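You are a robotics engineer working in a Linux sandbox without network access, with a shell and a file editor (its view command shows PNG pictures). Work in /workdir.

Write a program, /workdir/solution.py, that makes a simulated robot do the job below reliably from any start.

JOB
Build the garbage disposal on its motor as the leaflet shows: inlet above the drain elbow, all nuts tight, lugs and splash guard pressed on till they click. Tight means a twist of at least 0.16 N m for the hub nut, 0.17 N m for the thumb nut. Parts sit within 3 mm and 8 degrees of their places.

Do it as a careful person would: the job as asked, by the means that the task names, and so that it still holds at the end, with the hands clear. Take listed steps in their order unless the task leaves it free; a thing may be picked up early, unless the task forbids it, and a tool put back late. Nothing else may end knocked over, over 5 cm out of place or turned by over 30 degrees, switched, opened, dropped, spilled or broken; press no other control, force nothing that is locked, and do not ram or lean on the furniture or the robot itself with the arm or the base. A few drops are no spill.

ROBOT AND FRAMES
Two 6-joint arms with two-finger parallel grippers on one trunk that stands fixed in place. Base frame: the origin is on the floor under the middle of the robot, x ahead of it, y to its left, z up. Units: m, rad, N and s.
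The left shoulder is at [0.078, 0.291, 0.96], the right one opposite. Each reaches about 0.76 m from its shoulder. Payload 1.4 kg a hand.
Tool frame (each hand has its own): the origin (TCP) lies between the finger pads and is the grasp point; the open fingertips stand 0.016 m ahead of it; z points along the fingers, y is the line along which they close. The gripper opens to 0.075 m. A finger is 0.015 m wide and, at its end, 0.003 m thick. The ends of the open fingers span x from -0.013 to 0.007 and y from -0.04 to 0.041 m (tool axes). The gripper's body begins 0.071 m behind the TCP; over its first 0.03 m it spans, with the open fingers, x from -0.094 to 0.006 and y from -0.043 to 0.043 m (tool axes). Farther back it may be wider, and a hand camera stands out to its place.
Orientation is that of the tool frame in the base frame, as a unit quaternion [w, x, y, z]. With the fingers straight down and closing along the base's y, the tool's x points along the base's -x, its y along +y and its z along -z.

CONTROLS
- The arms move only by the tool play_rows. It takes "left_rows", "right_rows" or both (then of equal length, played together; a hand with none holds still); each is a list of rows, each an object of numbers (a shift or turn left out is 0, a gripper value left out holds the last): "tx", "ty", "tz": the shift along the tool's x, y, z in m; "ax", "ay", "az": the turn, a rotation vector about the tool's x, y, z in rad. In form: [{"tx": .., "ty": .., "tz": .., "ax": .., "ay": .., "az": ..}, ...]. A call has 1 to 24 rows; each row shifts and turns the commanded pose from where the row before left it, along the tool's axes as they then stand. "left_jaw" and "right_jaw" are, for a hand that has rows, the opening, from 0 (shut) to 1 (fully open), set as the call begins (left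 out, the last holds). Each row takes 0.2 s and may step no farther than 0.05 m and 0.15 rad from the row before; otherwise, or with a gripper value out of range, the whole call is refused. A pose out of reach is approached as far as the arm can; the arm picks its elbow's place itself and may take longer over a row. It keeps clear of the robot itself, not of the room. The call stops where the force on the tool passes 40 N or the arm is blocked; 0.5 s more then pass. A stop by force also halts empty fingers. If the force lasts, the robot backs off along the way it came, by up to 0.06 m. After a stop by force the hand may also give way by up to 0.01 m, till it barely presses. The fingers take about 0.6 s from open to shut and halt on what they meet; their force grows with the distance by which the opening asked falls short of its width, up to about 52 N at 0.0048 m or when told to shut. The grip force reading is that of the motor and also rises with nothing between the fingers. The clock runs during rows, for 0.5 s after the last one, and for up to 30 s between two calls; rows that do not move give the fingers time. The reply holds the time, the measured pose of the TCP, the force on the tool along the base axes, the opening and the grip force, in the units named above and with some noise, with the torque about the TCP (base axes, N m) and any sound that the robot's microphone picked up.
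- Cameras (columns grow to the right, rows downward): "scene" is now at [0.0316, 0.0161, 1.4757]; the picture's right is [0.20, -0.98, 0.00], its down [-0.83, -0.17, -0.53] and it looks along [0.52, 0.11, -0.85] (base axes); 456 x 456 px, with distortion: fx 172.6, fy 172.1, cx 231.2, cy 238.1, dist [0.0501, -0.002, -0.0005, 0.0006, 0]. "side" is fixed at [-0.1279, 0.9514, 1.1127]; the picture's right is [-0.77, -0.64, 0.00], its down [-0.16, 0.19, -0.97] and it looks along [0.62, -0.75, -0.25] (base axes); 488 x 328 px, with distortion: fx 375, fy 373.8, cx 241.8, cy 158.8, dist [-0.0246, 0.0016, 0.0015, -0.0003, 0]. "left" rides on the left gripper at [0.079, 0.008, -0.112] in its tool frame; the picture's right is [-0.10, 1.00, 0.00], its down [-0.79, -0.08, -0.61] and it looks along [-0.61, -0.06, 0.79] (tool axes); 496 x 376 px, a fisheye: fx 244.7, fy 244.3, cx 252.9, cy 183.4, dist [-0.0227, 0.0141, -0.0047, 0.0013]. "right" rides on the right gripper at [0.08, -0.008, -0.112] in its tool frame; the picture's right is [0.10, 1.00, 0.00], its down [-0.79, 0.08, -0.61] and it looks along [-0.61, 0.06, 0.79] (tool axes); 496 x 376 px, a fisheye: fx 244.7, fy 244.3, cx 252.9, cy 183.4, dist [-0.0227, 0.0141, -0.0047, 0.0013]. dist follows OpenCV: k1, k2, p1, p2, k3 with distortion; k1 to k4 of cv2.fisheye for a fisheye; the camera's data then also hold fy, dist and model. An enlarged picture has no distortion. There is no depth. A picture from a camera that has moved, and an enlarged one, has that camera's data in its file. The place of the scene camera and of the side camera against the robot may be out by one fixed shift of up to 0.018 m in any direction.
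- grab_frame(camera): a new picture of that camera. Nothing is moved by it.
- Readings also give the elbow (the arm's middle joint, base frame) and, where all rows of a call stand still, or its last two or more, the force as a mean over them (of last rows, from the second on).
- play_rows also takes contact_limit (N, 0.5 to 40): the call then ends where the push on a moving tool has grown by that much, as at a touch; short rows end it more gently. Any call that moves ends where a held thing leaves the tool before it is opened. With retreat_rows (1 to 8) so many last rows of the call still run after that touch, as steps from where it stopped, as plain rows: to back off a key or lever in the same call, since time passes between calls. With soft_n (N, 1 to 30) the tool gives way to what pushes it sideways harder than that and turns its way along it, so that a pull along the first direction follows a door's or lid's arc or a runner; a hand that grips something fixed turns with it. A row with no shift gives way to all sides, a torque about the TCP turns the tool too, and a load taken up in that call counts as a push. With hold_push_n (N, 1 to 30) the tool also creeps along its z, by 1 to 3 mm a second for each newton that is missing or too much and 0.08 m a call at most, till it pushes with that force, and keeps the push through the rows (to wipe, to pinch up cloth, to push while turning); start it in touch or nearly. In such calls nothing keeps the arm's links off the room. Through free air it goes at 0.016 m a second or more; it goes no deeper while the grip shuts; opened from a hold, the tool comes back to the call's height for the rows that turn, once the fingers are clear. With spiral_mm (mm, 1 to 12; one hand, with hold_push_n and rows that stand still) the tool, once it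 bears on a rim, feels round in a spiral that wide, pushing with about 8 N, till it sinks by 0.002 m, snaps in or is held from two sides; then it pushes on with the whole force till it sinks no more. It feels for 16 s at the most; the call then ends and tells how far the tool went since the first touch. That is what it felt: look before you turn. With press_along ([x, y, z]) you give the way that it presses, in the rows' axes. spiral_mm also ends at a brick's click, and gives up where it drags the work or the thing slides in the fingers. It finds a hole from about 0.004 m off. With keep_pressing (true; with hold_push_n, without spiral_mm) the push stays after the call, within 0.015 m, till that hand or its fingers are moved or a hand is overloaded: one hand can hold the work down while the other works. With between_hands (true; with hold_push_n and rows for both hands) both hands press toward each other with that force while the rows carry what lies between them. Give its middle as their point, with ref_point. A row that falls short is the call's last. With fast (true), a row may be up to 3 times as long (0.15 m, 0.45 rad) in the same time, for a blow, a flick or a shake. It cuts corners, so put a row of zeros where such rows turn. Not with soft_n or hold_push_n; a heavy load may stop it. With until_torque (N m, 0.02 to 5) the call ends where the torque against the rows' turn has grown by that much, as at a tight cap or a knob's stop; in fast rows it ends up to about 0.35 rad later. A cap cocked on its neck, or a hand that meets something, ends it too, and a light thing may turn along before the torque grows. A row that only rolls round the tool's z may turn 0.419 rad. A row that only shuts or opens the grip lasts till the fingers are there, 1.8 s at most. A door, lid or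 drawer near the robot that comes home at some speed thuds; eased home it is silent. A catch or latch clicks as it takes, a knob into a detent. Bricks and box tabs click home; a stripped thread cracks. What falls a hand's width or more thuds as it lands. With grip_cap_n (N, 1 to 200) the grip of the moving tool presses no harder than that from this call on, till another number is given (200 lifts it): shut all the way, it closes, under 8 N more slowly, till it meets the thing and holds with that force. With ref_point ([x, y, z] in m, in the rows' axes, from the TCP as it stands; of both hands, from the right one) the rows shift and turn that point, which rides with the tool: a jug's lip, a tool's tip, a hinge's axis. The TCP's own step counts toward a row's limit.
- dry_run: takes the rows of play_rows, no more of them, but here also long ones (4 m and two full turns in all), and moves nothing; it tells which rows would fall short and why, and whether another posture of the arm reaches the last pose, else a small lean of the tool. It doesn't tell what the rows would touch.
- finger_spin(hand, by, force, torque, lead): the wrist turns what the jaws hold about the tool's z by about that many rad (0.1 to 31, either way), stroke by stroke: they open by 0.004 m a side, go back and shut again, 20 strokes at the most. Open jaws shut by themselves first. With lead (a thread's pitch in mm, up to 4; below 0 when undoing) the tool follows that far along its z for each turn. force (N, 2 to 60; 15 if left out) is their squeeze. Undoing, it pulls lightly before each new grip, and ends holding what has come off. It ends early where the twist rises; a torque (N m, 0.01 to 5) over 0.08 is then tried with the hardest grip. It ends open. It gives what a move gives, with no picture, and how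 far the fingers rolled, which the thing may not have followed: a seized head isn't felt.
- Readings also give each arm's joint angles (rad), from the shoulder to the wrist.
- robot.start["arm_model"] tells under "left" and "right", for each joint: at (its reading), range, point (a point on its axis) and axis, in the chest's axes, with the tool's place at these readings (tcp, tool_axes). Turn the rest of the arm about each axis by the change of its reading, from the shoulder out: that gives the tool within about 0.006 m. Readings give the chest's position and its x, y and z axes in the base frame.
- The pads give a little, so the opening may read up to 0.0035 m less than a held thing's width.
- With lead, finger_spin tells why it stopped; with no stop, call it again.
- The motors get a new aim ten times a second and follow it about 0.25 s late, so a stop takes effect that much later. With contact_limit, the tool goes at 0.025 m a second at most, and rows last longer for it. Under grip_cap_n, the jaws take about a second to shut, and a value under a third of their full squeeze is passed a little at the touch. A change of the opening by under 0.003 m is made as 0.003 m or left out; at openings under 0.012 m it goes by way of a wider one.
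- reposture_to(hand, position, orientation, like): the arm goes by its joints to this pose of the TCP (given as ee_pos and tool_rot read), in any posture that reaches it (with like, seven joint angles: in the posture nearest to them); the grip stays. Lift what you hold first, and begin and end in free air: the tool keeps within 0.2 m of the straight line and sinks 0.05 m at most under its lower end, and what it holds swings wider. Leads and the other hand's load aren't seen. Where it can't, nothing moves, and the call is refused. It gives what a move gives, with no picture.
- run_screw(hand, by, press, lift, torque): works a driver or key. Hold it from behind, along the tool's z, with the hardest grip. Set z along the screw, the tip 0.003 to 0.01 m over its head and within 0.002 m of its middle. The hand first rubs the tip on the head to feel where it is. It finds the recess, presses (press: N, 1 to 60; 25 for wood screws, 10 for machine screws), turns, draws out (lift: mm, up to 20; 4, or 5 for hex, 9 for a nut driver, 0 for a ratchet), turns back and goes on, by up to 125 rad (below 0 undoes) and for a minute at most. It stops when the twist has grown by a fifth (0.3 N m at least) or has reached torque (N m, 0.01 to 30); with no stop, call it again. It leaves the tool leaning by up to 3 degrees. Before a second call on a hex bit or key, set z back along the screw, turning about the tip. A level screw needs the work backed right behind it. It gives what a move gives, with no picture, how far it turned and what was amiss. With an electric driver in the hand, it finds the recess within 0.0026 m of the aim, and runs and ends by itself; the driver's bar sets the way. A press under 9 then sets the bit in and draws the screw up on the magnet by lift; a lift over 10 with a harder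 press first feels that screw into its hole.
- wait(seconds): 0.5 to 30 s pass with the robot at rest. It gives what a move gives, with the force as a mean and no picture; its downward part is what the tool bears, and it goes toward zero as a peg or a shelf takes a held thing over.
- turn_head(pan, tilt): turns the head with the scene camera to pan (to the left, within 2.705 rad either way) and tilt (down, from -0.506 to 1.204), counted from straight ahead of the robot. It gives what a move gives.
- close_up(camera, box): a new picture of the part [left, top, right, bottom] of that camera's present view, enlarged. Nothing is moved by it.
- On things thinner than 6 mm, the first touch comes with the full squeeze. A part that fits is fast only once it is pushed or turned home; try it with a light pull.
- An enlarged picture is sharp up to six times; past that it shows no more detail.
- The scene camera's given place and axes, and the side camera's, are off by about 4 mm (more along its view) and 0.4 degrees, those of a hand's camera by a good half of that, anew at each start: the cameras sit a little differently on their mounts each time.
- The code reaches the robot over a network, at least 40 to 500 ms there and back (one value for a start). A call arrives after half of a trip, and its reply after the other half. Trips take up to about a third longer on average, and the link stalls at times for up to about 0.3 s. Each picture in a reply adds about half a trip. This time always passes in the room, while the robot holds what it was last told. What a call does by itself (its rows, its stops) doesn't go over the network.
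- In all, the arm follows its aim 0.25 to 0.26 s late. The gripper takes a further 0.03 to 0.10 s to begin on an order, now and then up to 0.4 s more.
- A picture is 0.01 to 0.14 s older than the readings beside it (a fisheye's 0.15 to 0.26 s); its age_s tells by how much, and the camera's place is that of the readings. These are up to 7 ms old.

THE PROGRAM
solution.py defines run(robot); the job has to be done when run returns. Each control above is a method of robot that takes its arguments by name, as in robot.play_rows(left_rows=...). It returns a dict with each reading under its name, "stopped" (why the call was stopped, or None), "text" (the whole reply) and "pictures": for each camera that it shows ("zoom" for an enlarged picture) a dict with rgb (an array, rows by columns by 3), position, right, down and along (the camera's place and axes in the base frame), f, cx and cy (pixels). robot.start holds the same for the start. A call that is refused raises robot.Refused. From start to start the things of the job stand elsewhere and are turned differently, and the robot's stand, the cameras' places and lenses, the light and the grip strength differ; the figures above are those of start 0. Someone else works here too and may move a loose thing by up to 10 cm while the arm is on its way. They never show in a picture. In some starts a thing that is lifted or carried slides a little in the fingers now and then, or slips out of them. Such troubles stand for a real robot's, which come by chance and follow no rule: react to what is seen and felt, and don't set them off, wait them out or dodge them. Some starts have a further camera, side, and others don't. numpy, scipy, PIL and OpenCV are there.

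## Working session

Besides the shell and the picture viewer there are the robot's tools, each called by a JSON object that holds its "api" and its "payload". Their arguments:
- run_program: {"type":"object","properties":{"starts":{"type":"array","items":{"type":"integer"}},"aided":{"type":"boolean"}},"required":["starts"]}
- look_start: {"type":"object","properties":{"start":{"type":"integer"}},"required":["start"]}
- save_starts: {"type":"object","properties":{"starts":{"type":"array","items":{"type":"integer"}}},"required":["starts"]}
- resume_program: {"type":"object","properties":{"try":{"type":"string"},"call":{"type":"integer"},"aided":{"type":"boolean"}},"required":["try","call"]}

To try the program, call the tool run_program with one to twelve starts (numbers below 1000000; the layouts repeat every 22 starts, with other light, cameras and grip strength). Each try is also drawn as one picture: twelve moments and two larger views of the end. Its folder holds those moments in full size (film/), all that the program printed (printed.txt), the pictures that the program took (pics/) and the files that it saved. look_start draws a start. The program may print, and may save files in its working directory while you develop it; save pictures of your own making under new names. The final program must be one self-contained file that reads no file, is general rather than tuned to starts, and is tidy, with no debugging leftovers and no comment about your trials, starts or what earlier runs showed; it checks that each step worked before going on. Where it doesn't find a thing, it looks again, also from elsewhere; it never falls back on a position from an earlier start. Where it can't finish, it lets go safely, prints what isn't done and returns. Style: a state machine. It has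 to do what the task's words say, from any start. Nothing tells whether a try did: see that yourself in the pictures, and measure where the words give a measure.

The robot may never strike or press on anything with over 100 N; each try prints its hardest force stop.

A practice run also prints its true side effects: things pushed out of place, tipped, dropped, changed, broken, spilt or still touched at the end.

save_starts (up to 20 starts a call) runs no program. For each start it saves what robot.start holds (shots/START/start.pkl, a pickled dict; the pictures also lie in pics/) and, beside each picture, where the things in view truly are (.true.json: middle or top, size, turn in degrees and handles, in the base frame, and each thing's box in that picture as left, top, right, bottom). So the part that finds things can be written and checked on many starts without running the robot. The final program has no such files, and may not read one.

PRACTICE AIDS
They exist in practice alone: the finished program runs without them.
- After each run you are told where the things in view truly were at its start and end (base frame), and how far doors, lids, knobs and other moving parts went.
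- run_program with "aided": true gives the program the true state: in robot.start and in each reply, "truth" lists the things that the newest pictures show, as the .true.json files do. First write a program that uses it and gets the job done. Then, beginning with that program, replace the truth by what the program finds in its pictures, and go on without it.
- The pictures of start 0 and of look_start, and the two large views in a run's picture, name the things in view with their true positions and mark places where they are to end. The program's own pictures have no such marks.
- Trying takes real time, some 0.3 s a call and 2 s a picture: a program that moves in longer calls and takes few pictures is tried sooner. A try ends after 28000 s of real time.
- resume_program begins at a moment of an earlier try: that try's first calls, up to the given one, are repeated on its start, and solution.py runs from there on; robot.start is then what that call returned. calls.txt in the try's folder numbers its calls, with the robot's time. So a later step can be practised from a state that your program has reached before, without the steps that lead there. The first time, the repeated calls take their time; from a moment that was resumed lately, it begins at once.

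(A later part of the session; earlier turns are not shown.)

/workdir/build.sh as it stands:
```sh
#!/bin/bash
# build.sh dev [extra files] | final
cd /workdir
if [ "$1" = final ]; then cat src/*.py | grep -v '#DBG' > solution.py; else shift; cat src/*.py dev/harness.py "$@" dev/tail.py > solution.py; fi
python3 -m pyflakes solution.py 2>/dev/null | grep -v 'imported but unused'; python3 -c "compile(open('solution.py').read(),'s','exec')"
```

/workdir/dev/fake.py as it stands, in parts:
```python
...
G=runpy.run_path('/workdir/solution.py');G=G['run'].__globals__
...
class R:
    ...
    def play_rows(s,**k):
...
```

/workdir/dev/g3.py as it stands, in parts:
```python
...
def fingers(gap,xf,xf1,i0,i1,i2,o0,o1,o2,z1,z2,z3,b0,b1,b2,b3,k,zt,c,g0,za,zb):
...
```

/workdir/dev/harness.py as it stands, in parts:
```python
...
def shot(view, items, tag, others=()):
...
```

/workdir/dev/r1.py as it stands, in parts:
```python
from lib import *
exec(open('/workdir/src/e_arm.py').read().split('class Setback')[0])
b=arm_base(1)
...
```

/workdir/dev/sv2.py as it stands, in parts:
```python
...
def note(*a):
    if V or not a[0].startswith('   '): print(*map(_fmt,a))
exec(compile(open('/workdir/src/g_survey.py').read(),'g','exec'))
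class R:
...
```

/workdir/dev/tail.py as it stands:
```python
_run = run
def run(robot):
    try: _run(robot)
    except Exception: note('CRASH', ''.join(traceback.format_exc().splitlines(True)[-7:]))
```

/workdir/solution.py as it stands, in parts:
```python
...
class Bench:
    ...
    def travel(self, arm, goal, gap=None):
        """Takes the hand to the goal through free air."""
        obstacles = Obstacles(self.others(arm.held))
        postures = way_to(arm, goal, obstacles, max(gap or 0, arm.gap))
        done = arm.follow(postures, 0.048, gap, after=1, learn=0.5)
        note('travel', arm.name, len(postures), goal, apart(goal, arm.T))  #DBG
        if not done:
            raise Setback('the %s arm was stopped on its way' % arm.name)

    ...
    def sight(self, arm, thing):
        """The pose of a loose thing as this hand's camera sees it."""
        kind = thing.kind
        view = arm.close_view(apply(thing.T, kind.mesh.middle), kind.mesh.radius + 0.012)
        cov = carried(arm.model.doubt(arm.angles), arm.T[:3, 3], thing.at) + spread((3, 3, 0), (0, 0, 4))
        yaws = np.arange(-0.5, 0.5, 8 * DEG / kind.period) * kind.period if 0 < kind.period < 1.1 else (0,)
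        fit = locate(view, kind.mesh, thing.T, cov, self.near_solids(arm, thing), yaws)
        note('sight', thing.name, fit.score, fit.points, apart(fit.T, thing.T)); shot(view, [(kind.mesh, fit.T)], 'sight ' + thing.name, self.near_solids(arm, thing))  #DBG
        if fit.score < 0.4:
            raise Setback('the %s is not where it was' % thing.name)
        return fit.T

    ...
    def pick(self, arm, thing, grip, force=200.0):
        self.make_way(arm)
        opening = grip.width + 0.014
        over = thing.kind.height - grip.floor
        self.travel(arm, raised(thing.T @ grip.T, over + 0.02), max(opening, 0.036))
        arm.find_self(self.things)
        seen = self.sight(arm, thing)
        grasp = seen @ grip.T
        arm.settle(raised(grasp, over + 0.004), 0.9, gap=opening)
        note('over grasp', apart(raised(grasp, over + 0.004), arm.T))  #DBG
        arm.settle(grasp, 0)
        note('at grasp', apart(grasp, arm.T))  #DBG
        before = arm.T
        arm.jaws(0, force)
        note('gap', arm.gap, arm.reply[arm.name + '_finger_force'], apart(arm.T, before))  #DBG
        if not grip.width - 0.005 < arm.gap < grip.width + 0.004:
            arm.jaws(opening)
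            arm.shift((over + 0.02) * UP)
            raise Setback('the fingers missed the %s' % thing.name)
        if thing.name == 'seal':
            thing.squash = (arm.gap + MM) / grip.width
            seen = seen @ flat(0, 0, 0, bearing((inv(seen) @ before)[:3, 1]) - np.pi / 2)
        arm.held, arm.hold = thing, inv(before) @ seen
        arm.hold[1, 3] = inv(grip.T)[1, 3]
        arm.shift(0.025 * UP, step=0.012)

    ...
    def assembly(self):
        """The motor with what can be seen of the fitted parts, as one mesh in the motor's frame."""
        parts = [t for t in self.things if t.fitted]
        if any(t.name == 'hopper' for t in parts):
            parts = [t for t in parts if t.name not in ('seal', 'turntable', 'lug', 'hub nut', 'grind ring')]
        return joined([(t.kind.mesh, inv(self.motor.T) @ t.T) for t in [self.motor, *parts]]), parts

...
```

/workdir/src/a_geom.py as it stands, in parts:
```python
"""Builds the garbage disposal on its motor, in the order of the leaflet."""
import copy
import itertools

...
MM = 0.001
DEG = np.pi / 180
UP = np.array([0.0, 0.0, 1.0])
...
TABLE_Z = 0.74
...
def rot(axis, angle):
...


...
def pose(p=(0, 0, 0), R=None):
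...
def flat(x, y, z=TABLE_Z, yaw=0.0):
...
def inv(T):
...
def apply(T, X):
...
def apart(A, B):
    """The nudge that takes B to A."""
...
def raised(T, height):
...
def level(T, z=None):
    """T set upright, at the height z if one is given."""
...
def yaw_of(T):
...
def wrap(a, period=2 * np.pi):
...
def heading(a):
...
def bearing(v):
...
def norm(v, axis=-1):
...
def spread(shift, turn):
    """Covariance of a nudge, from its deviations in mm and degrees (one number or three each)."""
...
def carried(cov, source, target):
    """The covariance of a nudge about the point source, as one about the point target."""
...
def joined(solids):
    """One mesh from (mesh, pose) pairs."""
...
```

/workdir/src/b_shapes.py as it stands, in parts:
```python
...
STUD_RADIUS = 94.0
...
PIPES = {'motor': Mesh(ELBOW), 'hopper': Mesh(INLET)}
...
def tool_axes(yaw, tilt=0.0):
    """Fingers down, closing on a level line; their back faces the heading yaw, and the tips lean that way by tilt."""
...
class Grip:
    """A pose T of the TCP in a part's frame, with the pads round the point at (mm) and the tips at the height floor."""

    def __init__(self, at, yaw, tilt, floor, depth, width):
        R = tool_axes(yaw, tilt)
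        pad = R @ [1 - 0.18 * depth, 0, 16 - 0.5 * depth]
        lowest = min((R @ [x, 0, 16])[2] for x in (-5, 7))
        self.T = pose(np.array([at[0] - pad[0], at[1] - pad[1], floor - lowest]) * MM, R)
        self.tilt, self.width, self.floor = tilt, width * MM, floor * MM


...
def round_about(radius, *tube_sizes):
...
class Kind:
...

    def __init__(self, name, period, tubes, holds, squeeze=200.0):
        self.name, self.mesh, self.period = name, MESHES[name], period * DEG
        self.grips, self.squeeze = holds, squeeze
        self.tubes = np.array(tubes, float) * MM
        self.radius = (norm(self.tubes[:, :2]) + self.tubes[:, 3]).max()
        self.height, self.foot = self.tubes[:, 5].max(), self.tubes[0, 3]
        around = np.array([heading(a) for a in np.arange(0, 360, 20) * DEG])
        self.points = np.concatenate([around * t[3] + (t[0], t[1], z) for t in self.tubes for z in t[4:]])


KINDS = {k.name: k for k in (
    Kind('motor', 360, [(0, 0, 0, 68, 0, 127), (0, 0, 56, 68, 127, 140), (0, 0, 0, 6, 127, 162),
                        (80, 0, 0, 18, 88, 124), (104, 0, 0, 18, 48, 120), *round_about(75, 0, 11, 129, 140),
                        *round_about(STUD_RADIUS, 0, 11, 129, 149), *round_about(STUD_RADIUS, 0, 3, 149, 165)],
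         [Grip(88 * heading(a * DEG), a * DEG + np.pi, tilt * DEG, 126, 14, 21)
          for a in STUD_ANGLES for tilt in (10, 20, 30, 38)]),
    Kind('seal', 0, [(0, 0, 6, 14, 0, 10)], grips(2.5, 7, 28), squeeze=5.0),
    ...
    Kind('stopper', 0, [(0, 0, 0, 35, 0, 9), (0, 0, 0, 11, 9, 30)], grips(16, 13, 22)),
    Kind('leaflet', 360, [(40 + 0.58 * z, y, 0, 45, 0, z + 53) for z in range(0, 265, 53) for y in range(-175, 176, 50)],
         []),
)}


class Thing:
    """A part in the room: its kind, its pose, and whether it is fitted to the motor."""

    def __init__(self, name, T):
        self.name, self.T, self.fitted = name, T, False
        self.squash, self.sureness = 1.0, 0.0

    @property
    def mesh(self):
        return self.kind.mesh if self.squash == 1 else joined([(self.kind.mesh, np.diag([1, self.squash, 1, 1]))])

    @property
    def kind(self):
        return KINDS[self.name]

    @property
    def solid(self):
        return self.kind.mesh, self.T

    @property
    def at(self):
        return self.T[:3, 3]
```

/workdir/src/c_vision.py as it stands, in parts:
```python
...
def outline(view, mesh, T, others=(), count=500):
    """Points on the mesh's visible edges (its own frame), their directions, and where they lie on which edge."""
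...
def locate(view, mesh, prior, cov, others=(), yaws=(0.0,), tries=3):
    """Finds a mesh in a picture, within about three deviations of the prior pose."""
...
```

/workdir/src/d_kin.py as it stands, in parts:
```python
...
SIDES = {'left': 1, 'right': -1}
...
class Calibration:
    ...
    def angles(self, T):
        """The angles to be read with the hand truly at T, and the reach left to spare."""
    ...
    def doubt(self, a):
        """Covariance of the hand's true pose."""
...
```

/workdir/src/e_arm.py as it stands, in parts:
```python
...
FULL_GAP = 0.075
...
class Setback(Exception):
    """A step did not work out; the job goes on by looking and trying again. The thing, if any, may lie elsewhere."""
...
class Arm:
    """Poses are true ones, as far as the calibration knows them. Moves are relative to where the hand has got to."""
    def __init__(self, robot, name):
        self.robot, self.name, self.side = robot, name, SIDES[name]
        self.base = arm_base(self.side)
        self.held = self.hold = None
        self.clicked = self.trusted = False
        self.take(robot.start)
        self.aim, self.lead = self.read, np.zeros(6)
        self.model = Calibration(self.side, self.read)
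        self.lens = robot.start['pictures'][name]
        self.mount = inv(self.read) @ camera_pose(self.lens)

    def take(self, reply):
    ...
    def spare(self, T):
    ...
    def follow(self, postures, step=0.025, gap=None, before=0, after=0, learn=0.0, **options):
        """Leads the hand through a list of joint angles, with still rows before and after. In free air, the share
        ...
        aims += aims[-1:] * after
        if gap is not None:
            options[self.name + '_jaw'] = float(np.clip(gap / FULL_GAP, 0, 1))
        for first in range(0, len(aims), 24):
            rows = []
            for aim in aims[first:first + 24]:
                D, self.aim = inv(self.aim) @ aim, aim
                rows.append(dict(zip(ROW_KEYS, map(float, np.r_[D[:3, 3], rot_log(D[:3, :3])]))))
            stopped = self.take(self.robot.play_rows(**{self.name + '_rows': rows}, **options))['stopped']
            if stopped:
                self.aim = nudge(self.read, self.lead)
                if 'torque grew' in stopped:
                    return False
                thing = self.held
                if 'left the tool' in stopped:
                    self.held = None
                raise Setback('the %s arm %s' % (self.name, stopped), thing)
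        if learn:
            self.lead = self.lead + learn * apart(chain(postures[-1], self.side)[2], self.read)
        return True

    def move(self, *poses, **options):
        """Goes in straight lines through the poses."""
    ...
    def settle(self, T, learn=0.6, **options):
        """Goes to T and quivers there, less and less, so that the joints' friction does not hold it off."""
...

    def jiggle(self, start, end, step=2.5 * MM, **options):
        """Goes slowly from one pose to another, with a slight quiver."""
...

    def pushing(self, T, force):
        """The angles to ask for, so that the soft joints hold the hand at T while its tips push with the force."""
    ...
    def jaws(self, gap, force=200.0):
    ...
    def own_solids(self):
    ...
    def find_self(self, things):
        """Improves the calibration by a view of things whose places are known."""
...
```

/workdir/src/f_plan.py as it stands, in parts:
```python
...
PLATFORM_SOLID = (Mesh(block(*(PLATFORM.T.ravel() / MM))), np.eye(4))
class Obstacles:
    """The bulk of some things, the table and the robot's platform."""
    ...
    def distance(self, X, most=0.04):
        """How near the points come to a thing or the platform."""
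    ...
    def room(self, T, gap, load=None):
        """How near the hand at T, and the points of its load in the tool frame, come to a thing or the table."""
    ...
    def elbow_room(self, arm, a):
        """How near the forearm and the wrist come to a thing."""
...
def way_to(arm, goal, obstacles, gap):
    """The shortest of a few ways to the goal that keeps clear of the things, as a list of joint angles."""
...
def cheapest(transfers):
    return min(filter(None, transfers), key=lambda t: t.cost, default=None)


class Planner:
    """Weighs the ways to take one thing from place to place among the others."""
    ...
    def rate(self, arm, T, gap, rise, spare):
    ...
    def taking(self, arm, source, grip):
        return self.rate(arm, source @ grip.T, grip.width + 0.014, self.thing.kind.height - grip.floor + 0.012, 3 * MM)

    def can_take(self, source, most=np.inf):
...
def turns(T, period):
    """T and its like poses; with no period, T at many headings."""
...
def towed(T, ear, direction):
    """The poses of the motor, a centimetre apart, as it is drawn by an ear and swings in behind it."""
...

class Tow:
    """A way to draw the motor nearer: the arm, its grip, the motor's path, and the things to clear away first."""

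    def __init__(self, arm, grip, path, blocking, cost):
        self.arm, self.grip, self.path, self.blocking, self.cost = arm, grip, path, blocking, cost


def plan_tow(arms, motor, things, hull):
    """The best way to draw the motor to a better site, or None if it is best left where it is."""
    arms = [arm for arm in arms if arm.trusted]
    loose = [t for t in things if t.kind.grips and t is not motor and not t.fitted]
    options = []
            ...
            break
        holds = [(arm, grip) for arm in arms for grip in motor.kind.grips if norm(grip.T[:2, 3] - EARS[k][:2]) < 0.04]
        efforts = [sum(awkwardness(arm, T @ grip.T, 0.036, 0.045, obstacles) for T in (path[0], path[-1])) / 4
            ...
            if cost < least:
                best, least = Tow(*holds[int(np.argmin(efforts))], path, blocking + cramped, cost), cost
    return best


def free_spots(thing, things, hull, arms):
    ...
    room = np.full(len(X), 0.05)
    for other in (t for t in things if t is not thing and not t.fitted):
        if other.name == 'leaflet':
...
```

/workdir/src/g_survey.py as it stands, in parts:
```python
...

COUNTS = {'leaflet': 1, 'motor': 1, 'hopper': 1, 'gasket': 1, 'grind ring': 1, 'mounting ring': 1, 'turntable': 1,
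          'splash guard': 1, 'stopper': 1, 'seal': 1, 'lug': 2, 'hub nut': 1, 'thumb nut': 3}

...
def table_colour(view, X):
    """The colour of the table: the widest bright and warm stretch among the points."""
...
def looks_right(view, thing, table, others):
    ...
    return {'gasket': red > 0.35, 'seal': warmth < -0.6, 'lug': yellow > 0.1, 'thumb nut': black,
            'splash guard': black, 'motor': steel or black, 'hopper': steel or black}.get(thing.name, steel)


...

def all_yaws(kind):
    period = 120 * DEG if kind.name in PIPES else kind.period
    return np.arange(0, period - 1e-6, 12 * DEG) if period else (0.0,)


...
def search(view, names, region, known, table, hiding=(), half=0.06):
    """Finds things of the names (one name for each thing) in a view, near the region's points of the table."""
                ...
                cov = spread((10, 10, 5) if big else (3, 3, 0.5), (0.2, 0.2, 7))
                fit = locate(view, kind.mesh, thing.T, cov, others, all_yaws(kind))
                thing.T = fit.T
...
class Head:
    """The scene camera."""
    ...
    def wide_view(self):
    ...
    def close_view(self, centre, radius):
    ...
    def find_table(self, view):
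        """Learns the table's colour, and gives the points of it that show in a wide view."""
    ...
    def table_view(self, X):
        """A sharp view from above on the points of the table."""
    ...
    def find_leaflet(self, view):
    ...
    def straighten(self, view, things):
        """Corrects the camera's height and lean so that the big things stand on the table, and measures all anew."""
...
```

```bash
cd /workdir; python3 - <<'E'
p='src/b_shapes.py';s=open(p).read()
old=s[s.index("class Thing:"):]
new='''TOW_GRIPS = {
    'motor': [Grip(88 * heading(a * DEG), a * DEG + np.pi, tilt * DEG, 126, 14, 21)
              for a in STUD_ANGLES for tilt in (10, 20, 30, 38)],
    'hopper': [Grip(STUD_RADIUS * heading(a * DEG), (a + b) * DEG + np.pi, tilt * DEG, 1, 5, 24)
               for a in STUD_ANGLES for b in range(-60, 61, 20) for tilt in (30, 38, 44, 50)]}


class Thing:
    """A thing in the room with its pose T. Once it is fitted on another one, it moves with that."""

    def __init__(self, name, T):
        self.name, self.on, self.local = name, None, T
        self.squash, self.sureness = 1.0, 0.0

    @property
    def T(self):
        return self.on.T @ self.local if self.on else self.local

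    @T.setter
    def T(self, T):
        self.local = inv(self.on.T) @ T if self.on else T

    @property
    def at(self):
        return self.T[:3, 3]

    @property
    def kind(self):
        return KINDS[self.name]

    @property
    def loose(self):
        return bool(self.kind.grips) and not self.on

    @property
    def mesh(self):
        return self.kind.mesh if self.squash == 1 else joined([(self.kind.mesh, np.diag([1, self.squash, 1, 1]))])

    @property
    def solid(self):
        return self.kind.mesh, self.T
'''
s=s.replace(old,new)
s=s.replace("""*round_about(STUD_RADIUS, 0, 3, 149, 165)],
         [Grip(88 * heading(a * DEG), a * DEG + np.pi, tilt * DEG, 126, 14, 21)
          for a in STUD_ANGLES for tilt in (10, 20, 30, 38)]),""","""*round_about(STUD_RADIUS, 0, 3, 149, 165)]),""")
s=s.replace("""for y in range(-175, 176, 50)],
         []),
)}


""","""for y in range(-175, 176, 50)]),
)}
""")
s=s.replace("def __init__(self, name, period, tubes, holds, squeeze=200.0):","def __init__(self, name, period, tubes, holds=(), squeeze=200.0):")
open(p,'w').write(s)

p='src/g_survey.py';s=open(p).read()
s=s.replace("""'splash guard': black, 'motor': steel or black, 'hopper': steel or black}.get""","""'splash guard': black}.get""")
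s=s.replace("""def all_yaws(kind):
    period = 120 * DEG if kind.name in PIPES else kind.period
    return np.arange(0, period - 1e-6, 12 * DEG) if period else (0.0,)
""","""def all_yaws(kind):
    return np.arange(0, kind.period - 1e-6, 12 * DEG) if kind.period else (0.0,)
""")
s=s.replace("fit = locate(view, kind.mesh, thing.T, cov, others, all_yaws(kind))","fit = locate(view, kind.mesh, thing.T, cov, others, all_yaws(kind), 5 if name in PIPES else 3)")
open(p,'w').write(s)

p='src/f_plan.py';s=open(p).read()
s=s.replace("loose = [t for t in things if t.kind.grips and t is not motor and not t.fitted]","loose = [t for t in things if t.loose]")
s=s.replace("for grip in motor.kind.grips if norm","for grip in TOW_GRIPS['motor'] if norm")
s=s.replace("t is not thing and not t.fitted","t is not thing and not t.on")
old=s[s.index("class Tow:"):s.index("def plan_tow")]
s=s.replace(old,'''class Tow:
    """A way to draw a thing nearer: the arm, its grip, the thing's path, and the things to clear away first."""

    def __init__(self, arm, thing, grip, path, blocking=()):
        self.arm, self.thing, self.grip, self.path, self.blocking = arm, thing, grip, path, blocking


''')
s=s.replace("""                best, least = Tow(*holds[int(np.argmin(efforts))], path, blocking + cramped, cost), cost
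    return best
""","""                arm, grip = holds[int(np.argmin(efforts))]
                best, least = Tow(arm, motor, grip, path, blocking + cramped), cost
    return best


def plan_draw(planner):
    \"\"\"The best way to draw a part that lies too far away into easy reach, or None.\"\"\"
    thing, best, least = planner.thing, None, np.inf
    for arm, grip in itertools.product(planner.arms, TOW_GRIPS.get(thing.name, ())):
        effort = planner.rate(arm, thing.T @ grip.T, grip.width + 0.014, 0.03, 3 * MM)
        for swerve in np.array([0, -20, 20, -40, 40]) * DEG if effort < least else ():
            path = towed(thing.T, grip.T[:3, 3] * (1, 1, 0), heading(bearing(arm.base - thing.at) + swerve))
            free = [*itertools.takewhile(lambda T: planner.obstacles.distance(apply(T, thing.kind.points)) > 0.006
                                         and planner.obstacles.room(T @ grip.T, grip.width) > 0.006, path[1:16])]
            left = norm((path[len(free)][:3, 3] - arm.base)[:2]) - 0.61
            cost = effort + swerve ** 2 + 40 * max(left, 0) + planner.rate(arm, path[len(free)] @ grip.T, 0.04, 0.03, 0)
            if len(free) >= 3 and cost < least:
                best, least = Tow(arm, thing, grip, path[:1] + free), cost
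    return best
""")
s+='''

def set_aside(planner, spots, onward=lambda T: 0.0):
    """The best transfer of a thing to one of the free spots, given what it costs to take it on from there."""
    thing, best = planner.thing, None
    for n, spot in enumerate(spots):
        if best and best.cost < 1 + n:
            break
        for yaw in np.arange(0, thing.kind.period or 1e-6, 30 * DEG):
            transfer = planner.best(thing.T, turns(flat(*spot, yaw), thing.kind.period))
            if transfer and (best is None or transfer.cost < best.cost):
                transfer.cost += onward(transfer.goal) + 0.1 * n
                best = cheapest([best, transfer])
    return best
'''
s=s.replace("return min(filter(None, transfers), key=lambda t: t.cost, default=None)","return min((t for t in transfers if t and t.cost < np.inf), key=lambda t: t.cost, default=None)")
open(p,'w').write(s)
E
cat > src/h_skills.py <<'E'


def unshaded(eye, X, things):
    """Which points of the table show from the point eye past the tall things."""
    clear = np.ones(len(X), bool)
    for thing in (t for t in things if t.name in PIPES):
        for height in np.array([0.2, 0.55, 0.9]) * thing.kind.height:
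            passing = X + (eye - X) * height / (eye[2] - TABLE_Z)
            clear &= norm((passing - thing.at)[:, :2]) > thing.kind.foot + 0.015
    return clear


def in_sight(eye, X):
    """Which points a hand's camera at the pose eye has near and in view beside its fingers."""
    x, y, z = apply(inv(eye), X).T
    return (np.abs(x) < 0.9 * z) & (y < -0.12 * z) & (y > -0.8 * z) & (z < 0.6)


def lookouts(arm, obstacles, rolls=(-1.2, -0.6, 0, 0.6, 1.2)):
    """Poses in free air from which the hand's camera overlooks the table."""
    poses = [pose(arm.base + radius * heading(swing) + 0.04 * UP, tool_axes(swing, tilt) @ rot(2, roll))
             for swing in np.arange(-1.2, 1.3, 0.2) for roll in rolls
             for radius, tilt in ((0.22, 0), (0.3, 0), (0.3, 0.35), (0.37, 0.1), (0.45, 0.4), (0.54, 0.7))]
    return [T for T in poses if (T[0, 3] > 0.24 or T[1, 3] * arm.side > 0.28) and arm.spare(T) > 0.012
            and obstacles.room(T, FULL_GAP) > 0.039 and obstacles.elbow_room(arm, arm.model.angles(T)[0]) > 0.03]


# ---------------------------------------------------------------- handling things

class Bench:
    """The arms, the head, what is known of the things, and the basic ways to find and move them."""

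    def __init__(self, robot):
        self.head, self.arms = Head(robot), [Arm(robot, name) for name in SIDES]
        self.things, self.hull = [], None

    def named(self, name):
        return [t for t in self.things if t.name == name]

    @property
    def motor(self):
        return self.named('motor')[0]

    def others(self, *left_out):
        return [t for t in self.things if t not in left_out]

    def missing(self):
        return [name for name, count in COUNTS.items() for _ in range(count - len(self.named(name)))]

    def planner(self, thing, *left_out):
        return Planner(self.arms, thing, self.others(*left_out))

    # ---- getting about

    def travel(self, arm, goal, gap=None):
        """Takes the hand to the goal through free air."""
        postures = way_to(arm, goal, Obstacles(self.others(arm.held)), max(gap or 0, arm.gap))
        arm.follow(postures, 0.048, gap, after=1, learn=0.5)
        note('travel', arm.name, len(postures), goal, apart(goal, arm.T))  #DBG

    def stow(self, *arms):
        """Folds arms away to their sides, out of the scene camera's view and of each other's way."""
        for arm in arms:
            away = 1.45 * arm.side
            home = pose(arm.base + 0.17 * heading(away) + 0.05 * UP, tool_axes(away))
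            if norm(arm.T[:3, 3] - home[:3, 3]) > 0.07:
                self.travel(arm, home)

    def reach(self, arm, goal, gap=None):
        self.stow(*(other for other in self.arms if other is not arm))
        self.travel(arm, goal, gap)

    # ---- finding things

    def outline_table(self):
        """Notes the outline within which things have been seen to stand on the table."""
        X = [t.at[:2] + t.kind.foot * heading(a)[:2] for t in self.things if t.name != 'leaflet' for a in range(7)]
        X = np.array(X + ([] if self.hull is None else list(self.hull)), np.float32)
        self.hull = cv2.convexHull(X)[:, 0].astype(float)

    def survey(self):
        """Checks the known things and seeks the missing ones with the scene camera; gives the bare table's points."""
        self.stow(*self.arms)
        wide, first = self.head.wide_view(), self.hull is None
        bare = self.head.find_table(wide)
        if first:
            self.things = self.head.find_leaflet(wide)
        view = self.head.table_view(bare)
        for thing in [t for t in self.things if t.loose and all(t is not arm.held for arm in self.arms)]:
            if self.is_gone(view, thing):
                self.things.remove(thing)
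        self.things += search(view, self.missing(), bare, self.things, self.head.table)
        note('survey', self.missing()); shot(view, [t.solid for t in self.things], 'survey')  #DBG
        if len(self.things) < 4:
            raise Setback('too few of the parts show')
        if first:
            self.head.straighten(view, self.things)
        self.outline_table()
        return bare

    def is_gone(self, view, thing):
        """Whether the view shows a thing's place clearly, and the thing is not there."""
        mesh, others = thing.kind.mesh, [t.solid for t in self.others(thing)] + [PLATFORM_SOLID]
        fit = locate(view, mesh, thing.T, spread((2, 2, 0.5), (0.2, 0.2, 3)), others)
        note('still there', thing.name, fit.score, fit.points)  #DBG
        return fit.score < 0.45 and fit.points > 0.7 * len(outline(view, mesh, thing.T)[0])

    def comb(self, X, weight, views):
        """Seeks the missing things with the hands' cameras, first on the weightiest of the table's points."""
        obstacles = Obstacles(self.things)
        posts = [(arm, T, in_sight(T @ arm.mount, X) & unshaded((T @ arm.mount)[:3, 3], X, self.things))
                 for arm in self.arms if arm.trusted and not arm.held for T in lookouts(arm, obstacles)]
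        for _ in range(views if posts else 0):
            arm, T, seen = max(posts, key=lambda post: weight[post[2]].sum())
            if not self.missing() or weight[seen].sum() < 1:
                break
            self.reach(arm, T, FULL_GAP)
            arm.find_self(self.things)
            while self.missing() and weight[seen].sum() > 0.5:
                near = norm(X[seen, None] - X) < 0.1
                middle = X[seen][np.argmax(near @ (weight * seen))]
                region = seen & (norm(X - middle) < 0.1)
                view = arm.close_view(middle, 0.17)
                table = table_colour(view, X[norm(X - middle) < 0.17])
                self.things += search(view, self.missing(), X[region], self.things, table, arm.own_solids(), 0.03)
                note('comb', arm.name, middle, weight[region].sum(), self.missing()); shot(view, [t.solid for t in self.things], 'comb')  #DBG
                weight = weight * ~region
        self.outline_table()

    def find_motor(self):
        """Measures the motor's place anew with the scene camera."""
        self.stow(*self.arms)
        motor, mesh = self.motor, self.assembly()
        view = self.head.close_view(apply(motor.T, mesh.middle), 0.22)
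        for shift, turn in ((10, 20), (40, 60)):
            fit = locate(view, mesh, motor.T, spread((shift, shift, 0.5), (0.2, 0.2, 7)), (),
                         np.arange(-turn, turn + 1, 10) * DEG)
            note('motor', fit.score, fit.points, apart(fit.T, motor.T)); shot(view, [(mesh, fit.T)], 'motor')  #DBG
            if fit.score > 0.55:
                motor.T = level(fit.T, TABLE_Z)
                return
        raise Setback('the motor does not show', motor)

    def assembly(self):
        """The motor with what can be seen of the fitted parts, as one mesh in the motor's frame."""
        parts = [t for t in self.things if t.on]
        if any(t.name == 'hopper' for t in parts):
            parts = [t for t in parts if t.name not in ('seal', 'turntable', 'lug', 'hub nut', 'grind ring')]
        return joined([(t.kind.mesh, inv(self.motor.T) @ t.T) for t in [self.motor, *parts]])

    # ---- seeing with the hand

    def sight(self, arm, thing):
        """The pose of a thing as this hand's camera sees it."""
        kind = thing.kind
        view = arm.close_view(apply(thing.T, kind.mesh.middle), kind.mesh.radius + 0.012)
        cov = carried(arm.model.doubt(arm.angles), arm.T[:3, 3], thing.at) + spread((3, 3, 0), (0, 0, 4))
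        yaws = all_yaws(kind) - kind.period / 2 if 0 < kind.period < 1.1 else (0,)
        others = arm.own_solids() + [t.solid for t in self.others(thing) if norm((t.at - thing.at)[:2]) < 0.2]
        fit = locate(view, kind.mesh, thing.T, cov, others, yaws)
        note('sight', thing.name, fit.score, fit.points, apart(fit.T, thing.T)); shot(view, [(kind.mesh, fit.T)], 'sight ' + thing.name, others)  #DBG
        if fit.score < 0.42:
            raise Setback('the %s is not where it was' % thing.name, thing)
        turn = yaw_of(inv(thing.T) @ fit.T)
        return fit.T @ flat(0, 0, 0, wrap(turn, kind.period or 1e-9) - turn)

    def measure_hold(self, arm):
        """Measures how the thing sits in the fingers; tells how far that is from what was thought."""
        mesh, load, T = arm.held.mesh, arm.load, arm.T
        view = arm.close_view(apply(load, mesh.middle), mesh.radius + 0.01)
        axes = np.kron(np.eye(2), T[:3, :3])
        fits = []
        for shift, turn in ((2, 3), (5, 8)):
            cov = axes @ spread((shift, 0.4, shift), (turn / 2, turn, turn)) @ axes.T
            fits.append(locate(view, mesh, load, carried(cov, apply(T, (0, 0, 0.01)), load[:3, 3]), arm.own_solids()))
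            if fits[-1].score > 0.6:
                break
        fit = fits[0] if fits[0].score > fits[-1].score - 0.05 else fits[-1]
        note('hold', arm.held.name, fit.score, fit.points, len(fits), axes.T @ apart(fit.T, load)); shot(view, [(mesh, fit.T)], 'hold ' + arm.held.name, arm.own_solids())  #DBG
        if fit.score < 0.33:
            raise Setback('the %s does not show in the fingers' % arm.held.name)
        if arm.held.kind.period == 0 and arm.held.squash == 1:
            fit.T = fit.T @ flat(0, 0, 0, yaw_of(inv(fit.T) @ load))
        arm.hold = inv(T) @ fit.T
        return norm(apart(fit.T, load)[:2])

    # ---- taking and leaving

    def hover(self, arm, thing, grip):
        """Brings the open hand over a thing for the grip; gives the thing's pose as the hand sees it."""
        self.reach(arm, raised(thing.T @ grip.T, grip.over + 0.02), max(grip.width + 0.014, 0.036))
        arm.find_self(self.things)
        return self.sight(arm, thing)

    def descend(self, arm, grip, seen, opening):
        """Lowers the hand to the grip on a thing that it has seen at a pose."""
        arm.arrive(raised(seen @ grip.T, grip.over + 0.005), gap=opening)
        arm.settle(seen @ grip.T, 0)
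        note('at grasp', apart(arm.T, seen @ grip.T))  #DBG

    def grasp(self, arm, thing, grip):
        """Shuts the fingers on a thing; gives its pose in the tool frame."""
        seen = self.hover(arm, thing, grip)
        self.descend(arm, grip, seen, grip.width + 0.014)
        hold = inv(arm.T) @ seen
        arm.jaws(0, thing.kind.squeeze)
        note('gap', arm.gap)  #DBG
        if not max(grip.width - 0.007, 0.0015) < arm.gap < grip.width + 0.004:
            raise Setback('the fingers missed the %s' % thing.name, thing)
        hold[1, 3] = inv(grip.T)[1, 3]
        return hold

    def pick(self, arm, thing, grip):
        hold = self.grasp(arm, thing, grip)
        if thing.name == 'seal':
            thing.squash = (arm.gap + MM) / grip.width
            hold = hold @ flat(0, 0, 0, bearing(inv(hold)[:3, 1]) - np.pi / 2)
        arm.held, arm.hold, arm.grip = thing, hold, grip
        arm.shift((0.025 if thing.at[2] < TABLE_Z + 0.02 else 0.045) * UP, step=0.012)

    def let_go(self, arm, room=0.006):
        thing = arm.held
        thing.T, thing.squash, arm.held = arm.load, 1.0, None
        arm.jaws(arm.grip.width + room)
        arm.shift((arm.grip.over + 0.025) * UP, step=0.015)

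    def put_down(self, arm, goal):
        thing = arm.held
        self.travel(arm, raised(goal, 0.03) @ inv(arm.hold))
        arm.find_self(self.things)
        with contextlib.suppress(Setback):
            self.measure_hold(arm)
        arm.arrive(raised(goal, 0.008) @ inv(arm.hold))
        arm.jiggle(raised(goal, 0.008) @ inv(arm.hold), raised(goal, -0.006) @ inv(arm.hold))
        self.let_go(arm, 0.012)
        thing.T = level(thing.T, TABLE_Z)
        thing.T = level(self.sight(arm, thing), TABLE_Z)

    def draw(self, tow):
        """Draws a thing over the table by an ear, which is lifted a little so that the thing slides lightly."""
        arm, thing = tow.arm, tow.thing
        lift, pull = (15.0, 12.0) if thing.name == 'motor' else (1.0, 3.0)
        hold = self.grasp(arm, thing, tow.grip)
        poses = [T @ inv(tow.path[0]) @ arm.T for T in tow.path]
        way = poses[-1][:3, 3] - poses[0][:3, 3]
        force = lift * UP + pull * way / norm(way)
        arm.follow([arm.pushing(poses[0], lift * UP)] + [arm.pushing(T, force) for T in poses[1:]], 0.011, after=2)
        thing.T = level(arm.T @ hold, TABLE_Z)
        note('drawn', apart(thing.T, tow.path[-1]), arm.force / 1e3)  #DBG
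        arm.move(thing.T @ inv(hold), step=0.008, after=1)
        arm.jaws(tow.grip.width + 0.014)
        arm.shift((tow.grip.over + 0.025) * UP, step=0.015)
        thing.T = level(self.sight(arm, thing), TABLE_Z)
E
python3 - <<'E'
p='/workdir/src/b_shapes.py';s=open(p).read()
s=s.replace('''    """A pose T of the TCP in a part's frame, with the pads round the point at (mm) and the tips at the height floor."""

    def __init__(self, at, yaw, tilt, floor, depth, width):''','''    """A pose T of the TCP in a part's frame, with the pads round the point at (mm) and the tips at the height floor.
    They have to rise by over to be clear of the part."""

    def __init__(self, at, yaw, tilt, floor, depth, width, over=0):''')
s=s.replace("self.tilt, self.width, self.floor = tilt, width * MM, floor * MM","self.tilt, self.width, self.floor, self.over = tilt, width * MM, floor * MM, over * MM")
s=s.replace("""        self.height, self.foot = self.tubes[:, 5].max(), self.tubes[0, 3]
""","""        self.height, self.foot = self.tubes[:, 5].max(), self.tubes[0, 3]
        for grip in holds:
            grip.over = self.height - grip.floor
""")
s=s.replace("tilt * DEG, 126, 14, 21)","tilt * DEG, 126, 14, 21, 39)").replace("tilt * DEG, 1, 5, 24)","tilt * DEG, 1, 5, 24, 10)")
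open(p,'w').write(s)
p='/workdir/src/f_plan.py';s=open(p).read()
s=s.replace("self.thing.kind.height - grip.floor + 0.012, 3 * MM)","grip.over + 0.012, 3 * MM)")
open(p,'w').write(s)
p='/workdir/src/a_geom.py';s=open(p).read()
s=s.replace("import copy\n","import contextlib\nimport copy\n")
open(p,'w').write(s)
p='/workdir/src/g_survey.py';s=open(p).read()
s=s.replace("""COUNTS = {'leaflet': 1, 'motor': 1, 'hopper': 1, 'gasket': 1, 'grind ring': 1, 'mounting ring': 1, 'turntable': 1,
          'splash guard': 1,""","""COUNTS = {'motor': 1, 'hopper': 1, 'gasket': 1, 'grind ring': 1, 'mounting ring': 1, 'turntable': 1,
          'splash guard': 1,""")
s=s.replace("return np.arange(0, kind.period - 1e-6, 12 * DEG) if kind.period else (0.0,)","return np.arange(0, kind.period - 1e-6, 12 * DEG) if kind.period else np.zeros(1)")
open(p,'w').write(s)
p='/workdir/src/e_arm.py';s=open(p).read()
s=s.replace("self.held = self.hold = None","self.held = self.hold = self.grip = None")
s=s.replace('''    def jiggle(self''','''    def arrive(self, T, **options):
        """Settles at T in free air, and does so again while the hand is still off it."""
        for _ in range(4):
            self.settle(T, 0.8, **options)
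            note('   arrive', apart(self.T, T))  #DBG
            if norm(apart(T, self.T)[:3]) < 2.5 * MM:
                break

    def jiggle(self''')
s=s.replace("""            stopped = self.take(self.robot.play_rows(**{self.name + '_rows': rows}, **options))['stopped']
            if stopped:""","""            try:
                stopped = self.take(self.robot.play_rows(**{self.name + '_rows': rows}, **options))['stopped']
            except self.robot.Refused as refusal:
                stopped = 'was refused a move: %s' % refusal
            if stopped:""")
s=s.replace("""                thing = self.held
                if 'left the tool' in stopped:
                    self.held = None
                raise Setback('the %s arm %s' % (self.name, stopped), thing)""","""                lost = self.held if 'left the tool' in stopped else None
                if lost:
                    lost.T, lost.squash, self.held = self.load, 1.0, None
                raise Setback('the %s arm %s' % (self.name, stopped), lost)""")
open(p,'w').write(s)
E
```

```text
(no output)
```

```bash
cd /workdir; sed -i "s/    G\['print'\]=lambda \*a:None/    G['print']=lambda *a,**k: print(*a,**k) if k else None/" dev/fake.py; python3 -c "
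import json,glob
for s in (14,0,21,17):
  print({(t['name'],tuple(t['centre']),t['yaw'],tuple(t['size'])) for f in glob.glob('shots/%d/pics/*.true.json'%s) for t in json.load(open(f))['things'] if not any(k in t['name'] for k in ('nut','ring','lug','disposal','seal','gask','guard','turnt'))})"; time python3 dev/fake.py 14,7
```

```text
set()
set()
set()
set()
14: t=833 cpu=143 aside 31 | pulls 0 | wr l3.14 | seal 4.05 left 8 4.1 True | lug 5.11 left 8 5.1 True | lug 4.78 left 15 4.8 True | gasket None None | gasket None None | gasket None None | gasket None None | gasket None None | gasket None None | gasket None None | gasket None None | gasket None None | gasket None None | gasket None None | gasket None None | gasket None None | gasket None None | gasket None None | gasket None None | gasket None None | gasket None None | gasket None None | gasket None None | gasket None None | gasket None None | gasket None None | gasket None None | gasket None None | gasket None None | gasket None None | gasket None None | gasket None None | gasket None None | gasket None None | END ['gasket', 'hopper', 'thumb nut', 'thumb nut', 'thumb nut', 'mounting ring', 'splash guard', 'stopper']
7: t=900 cpu=160 tow left (545.0 150.0 740.0 y-90 l0.0) (386.8 115.4 740.0 y-112 l0.0) ['lug'] | tow left (545.0 150.0 740.0 y-90 l0.0) (386.8 115.4 740.0 y-112 l0.0) [] | aside 30 | pulls 1 | wr l3.14 | seal 4.34 left 38 4.3 True | gasket None None | gasket None None | gasket None None | gasket None None | gasket None None | gasket None None | gasket None None | gasket None None | gasket None None | gasket None None | gasket None None | gasket None None | gasket None None | gasket None None | gasket None None | gasket None None | gasket None None | gasket None None | gasket None None | gasket None None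 | gasket None None | gasket None None | gasket None None | gasket None None | gasket None None | gasket None None | END ['gasket', 'hopper', 'thumb nut', 'thumb nut', 'thumb nut', 'mounting ring', 'splash guard', 'stopper']
real	2m40.083s
user	4m59.231s
sys	0m1.131s
```

```bash
cd /workdir; python3 - <<'E'
p='/workdir/src/i_job.py';s=open(p).read()
s=s.replace("0, 19, rest=16)","0, 19, rest=17)")
s=s.replace("""        for planner in planners:
            part = planner.thing
            self.tow""","""        for planner in (p for p in planners if not p.can_take(p.thing.T)):
            part = planner.thing
            self.tow""")
open(p,'w').write(s)
p='/workdir/dev/fake.py';s=open(p).read()
a=s.index("                elif 'leaflet' in k:");b=s.index("            for n in b.missing()")
s=s[:a]+"""            L=json.load(open('/workdir/dev/leaf.json')).get(str(s))
            if L: b.things.append(Thing('leaflet',G['flat'](*L)))
"""+s[b:]
open(p,'w').write(s)
E
cat > dev/leaf.py <<'E'
from lib import *
def note(*a): pass
exec(open('/workdir/src/g_survey.py').read())
out={}
for s in range(22):
    st=pickle.load(open(f'/workdir/shots/{s}/start.pkl','rb'))
    class R:
        start=st
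        def grab_frame(s,camera): return st
    h=Head(R());w=h.wide_view();h.find_table(w);L=h.find_leaflet(w)
    if L: out[s]=[*map(float,L[0].at[:2]),.745,float(yaw_of(L[0].T))]
    print(s,np.array(out.get(s,[])),end='; ')
json.dump(out,open('/workdir/dev/leaf.json','w'))
E
python3 dev/leaf.py; ./build.sh dev; time python3 dev/fake.py 14,7
```

```text
0 [ 0.75 -0.22  0.74 -0.04]; 1 [ 0.73 -0.2   0.74  0.02]; 2 [ 0.68  0.05  0.74 -0.13]; 3 [ 0.8  -0.2   0.74 -0.08]; 4 [ 0.75 -0.23  0.74 -0.07]; 5 []; 6 [ 0.76 -0.19  0.74  0.  ]; 7 [ 0.73 -0.06  0.74 -0.07]; 8 [ 0.74 -0.2   0.74 -0.01]; 9 [ 0.75 -0.09  0.74 -0.16]; 10 [ 0.73 -0.17  0.74  0.  ]; 11 [0.68 0.13 0.74 0.05]; 12 [ 0.71 -0.04  0.74  0.  ]; 13 []; 14 [ 0.64  0.    0.74 -0.08]; 15 [0.73 0.38 0.74 0.88]; 16 [ 0.75 -0.26  0.74  0.02]; 17 []; 18 [ 0.61 -0.51  0.74  0.02]; 19 [0.49 0.23 0.74 0.03]; 20 [ 0.76 -0.21  0.74 -0.01]; 21 [ 0.48 -0.57  0.74 -0.76]; 14: t=849 cpu=17 aside 0 | pulls 0 | wr l3.14 l2.6 l3.5 l3.5 | seal 4.05 left 8 4.1 True | lug 5.11 left 8 5.1 True | lug 4.78 left 15 4.8 True | END []
7: t=999 cpu=15 tow left (545.0 150.0 740.0 y-90 l0.0) (386.8 115.4 740.0 y-112 l0.0) ['lug'] | tow left (545.0 150.0 740.0 y-90 l0.0) (386.8 115.4 740.0 y-112 l0.0) [] | aside 4 | pulls 1 | wr l3.14 r3.2 l3.5 l3.5 | seal 4.34 left 38 4.3 True | END []
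real	0m17.159s
user	0m31.528s
sys	0m0.531s
```

```bash
cd /workdir; time python3 dev/fake.py all | sed -e 's/ 740.0//g' -e 's/ l0.0//g' | cut -c1-420
```

```text
0: t=1022 cpu=15 tow left (560.0 64.0 y-5) (392.4 52.9 y6) ['lug'] | tow left (560.0 64.0 y-5) (392.4 52.9 y6) [] | aside 4 | pulls 1 | wr r3.14 l3.5 l3.5 r3.5 | seal 4.99 left 50 5 True | END []
1: t=725 cpu=13 tow left (545.0 100.0 y-90) (388.4 39.2 y-101) ['lug'] | tow left (545.0 100.0 y-90) (388.4 39.2 y-101) [] | aside 2 | pulls 1 | wr l3.14 r3.5 l3.5 | thumb nut None None | thumb nut None None | thumb nut None None | thumb nut None None | SETBACK no hand can bring the thumb nut to its place | SETBACK no hand can bring the thumb nut to its place | SETBACK no hand can bring the thumb nut to its place | E
2: t=184 cpu=5 aside 0 | pulls 0 | wr  | seal 4.28 left 38 4.3 True | lug 5.62 left 15 5.6 True | lug None None | lug None None | lug None None | lug None None | SETBACK no clear way for the left arm | SETBACK no hand can bring the lug to its place | SETBACK no hand can bring the lug to its place | END ['lug', 'hub nut', 'grind ring', 'gasket', 'hopper', 'thumb nut', 'thumb nut', 'thumb nut', 'mounting ring', 'splash
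3: t=453 cpu=7 tow left (609.7 75.2 y20) (415.2 38.6 y8) ['lug'] | tow left (609.7 75.2 y20) (415.2 38.6 y8) [] | aside 2 | pulls 1 | wr l3.14 | hopper None None | hopper None None | hopper None None | hopper None None | SETBACK no hand can bring the hopper to its place | SETBACK no hand can bring the hopper to its place | SETBACK no hand can bring the hopper to its place | END ['hopper', 'thumb nut', 'thumb nut', 't
4: t=981 cpu=13 tow left (588.8 71.0 y-94) (346.9 148.0 y-148) ['lug'] | tow left (588.8 71.0 y-94) (346.9 148.0 y-148) [] | aside 2 | pulls 1 | wr l3.14 l3.5 l3.5 l3.5 | seal 4.72 left 38 4.7 True | END []
5: t=727 cpu=13 tow left (631.3 210.5 y13) (403.4 113.3 y26) ['lug'] | tow left (631.3 210.5 y13) (403.4 113.3 y26) [] | aside 2 | pulls 1 | wr r3.14 l3.5 r3.5 | lug 4.76 left 0 4.8 True | thumb nut None None | thumb nut None None | thumb nut None None | thumb nut None None | SETBACK no hand can bring the thumb nut to its place | SETBACK no hand can bring the thumb nut to its place | SETBACK no hand can bring the thu
6: t=249 cpu=12 aside 1 | pulls 0 | wr l0 | seal 4.46 left 44 4.5 True | seal 4.46 left 50 4.5 True | lug 4.38 left 38 4.4 True | lug 12.5 left 0 11.8 False | lug 8.22 left 50 8.2 True | SETBACK no clear way for the left arm | SETBACK no hand has room to turn the hub nut | END ['hub nut', 'grind ring', 'gasket', 'hopper', 'thumb nut', 'thumb nut', 'thumb nut', 'mounting ring', 'splash guard', 'stopper']
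7: t=999 cpu=15 tow left (545.0 150.0 y-90) (386.8 115.4 y-112) ['lug'] | tow left (545.0 150.0 y-90) (386.8 115.4 y-112) [] | aside 4 | pulls 1 | wr l3.14 r3.2 l3.5 l3.5 | seal 4.34 left 38 4.3 True | END []
8: t=929 cpu=16 tow right (585.7 85.5 y167) (387.6 -63.3 y154) ['thumb nut'] | tow right (585.7 85.5 y167) (387.6 -63.3 y154) [] | aside 2 | pulls 1 | wr r3.14 r3.5 r3.5 r3.5 | lug 5.9 left -12 5.9 True | END []
9: t=223 cpu=6 tow left (595.9 253.7 y-171) (481.1 286.6 y-130) ['lug'] | tow left (595.9 253.7 y-171) (481.1 286.6 y-130) [] | aside 2 | pulls 1 | wr  | lug 4.63 left 0 4.6 True | hub nut None None | hub nut None None | hub nut None None | hub nut None None | SETBACK no hand can bring the hub nut to its place | SETBACK no hand can bring the hub nut to its place | SETBACK no hand can bring the hub nut to its place | 
10: t=1003 cpu=14 tow left (535.0 97.0 y-90) (383.2 88.6 y-123) ['lug'] | tow left (535.0 97.0 y-90) (383.2 88.6 y-123) [] | aside 3 | pulls 1 | wr l3.14 r3.5 l3.5 r3.4 | END []
11: t=134 cpu=4 aside 0 | pulls 0 | wr  | lug 7.13 left 38 7.1 True | lug None None | lug None None | lug None None | lug None None | SETBACK no hand can bring the lug to its place | SETBACK no hand can bring the lug to its place | SETBACK no hand can bring the lug to its place | END ['lug', 'hub nut', 'grind ring', 'gasket', 'hopper', 'thumb nut', 'thumb nut', 'thumb nut', 'mounting ring', 'splash guard', 'stopper']
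12: t=950 cpu=19 tow left (557.5 206.1 y98) (489.6 255.1 y83) ['thumb nut'] | tow left (557.5 206.1 y98) (489.6 255.1 y83) [] | aside 3 | pulls 1 | wr l3.14 l3.5 l3.5 l2.2 | lug 5.23 left 8 5.2 True | mounting ring None right 15 4.1 False | splash guard None right 15 3.4 False | END []
13: t=1080 cpu=18 tow right (627.8 93.1 y170) (381.1 12.6 y130) ['lug'] | tow right (627.8 93.1 y170) (381.1 12.6 y130) [] | aside 6 | pulls 1 | wr l3.14 r3.5 r3.2 l3.5 | END []
14: t=849 cpu=16 aside 0 | pulls 0 | wr l3.14 l2.6 l3.5 l3.5 | seal 4.05 left 8 4.1 True | lug 5.11 left 8 5.1 True | lug 4.78 left 15 4.8 True | END []
15: t=834 cpu=13 aside 0 | pulls 0 | wr l3.14 l3.5 l3.5 l3.5 | lug 5.61 left 8 5.6 True | lug 4.06 left 38 4.1 True | END []
16: t=972 cpu=16 tow right (571.4 30.0 y-92) (383.9 -33.4 y-104) ['lug'] | tow right (571.4 30.0 y-92) (383.9 -33.4 y-104) [] | aside 4 | pulls 1 | wr r3.14 r3.5 r3.5 r3.5 | END []
17: t=367 cpu=8 aside 1 | pulls 0 | wr r3.14 | lug 5.99 right 15 6 True | gasket None left 50 7.4 False | hopper None None | hopper None None | hopper None None | hopper None None | SETBACK no hand can bring the hopper to its place | SETBACK no hand can bring the hopper to its place | SETBACK no hand can bring the hopper to its place | END ['hopper', 'thumb nut', 'thumb nut', 'thumb nut', 'mounting ring', 'splash gua
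18: t=872 cpu=16 tow right (491.0 -149.0 y-90) (455.6 -165.4 y-94) [] | aside 1 | pulls 1 | wr r3.14 r3.5 r3.5 r3.5 | lug 8.21 right 50 8.2 True | hopper None left 22 2.3 False | stopper None None | stopper None None | stopper None None | stopper None None | SETBACK no hand can bring the stopper to its place | SETBACK no hand can bring the stopper to its place | SETBACK no hand can bring the stopper to its place | EN
19: t=484 cpu=13 tow left (588.4 90.0 y-92) (417.0 89.8 y-127) ['seal'] | tow left (588.4 90.0 y-92) (417.0 89.8 y-127) [] | aside 4 | pulls 1 | wr l3.14 | lug 4.27 left 38 4.3 True | hopper None None | hopper None None | hopper None None | hopper None None | SETBACK no hand can bring the hopper to its place | SETBACK no hand can bring the hopper to its place | SETBACK no hand can bring the hopper to its place | END 
20: t=1021 cpu=15 tow right (557.6 83.0 y-88) (412.6 20.1 y-99) ['thumb nut'] | tow right (557.6 83.0 y-88) (412.6 20.1 y-99) [] | aside 3 | pulls 1 | wr r3.14 r2.8 l3.5 l3.5 | seal 4.36 left 44 4.4 True | lug 8.07 left 44 7.5 False | lug 4.82 left 38 4.8 True | END []
21: t=906 cpu=15 aside 1 | pulls 0 | wr r3.14 r3 r1.1 r3.5 | lug 6.54 right 8 6.5 True | gasket None left 38 7 False | END []
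real	2m24.812s
user	4m39.558s
sys	0m5.179s
```

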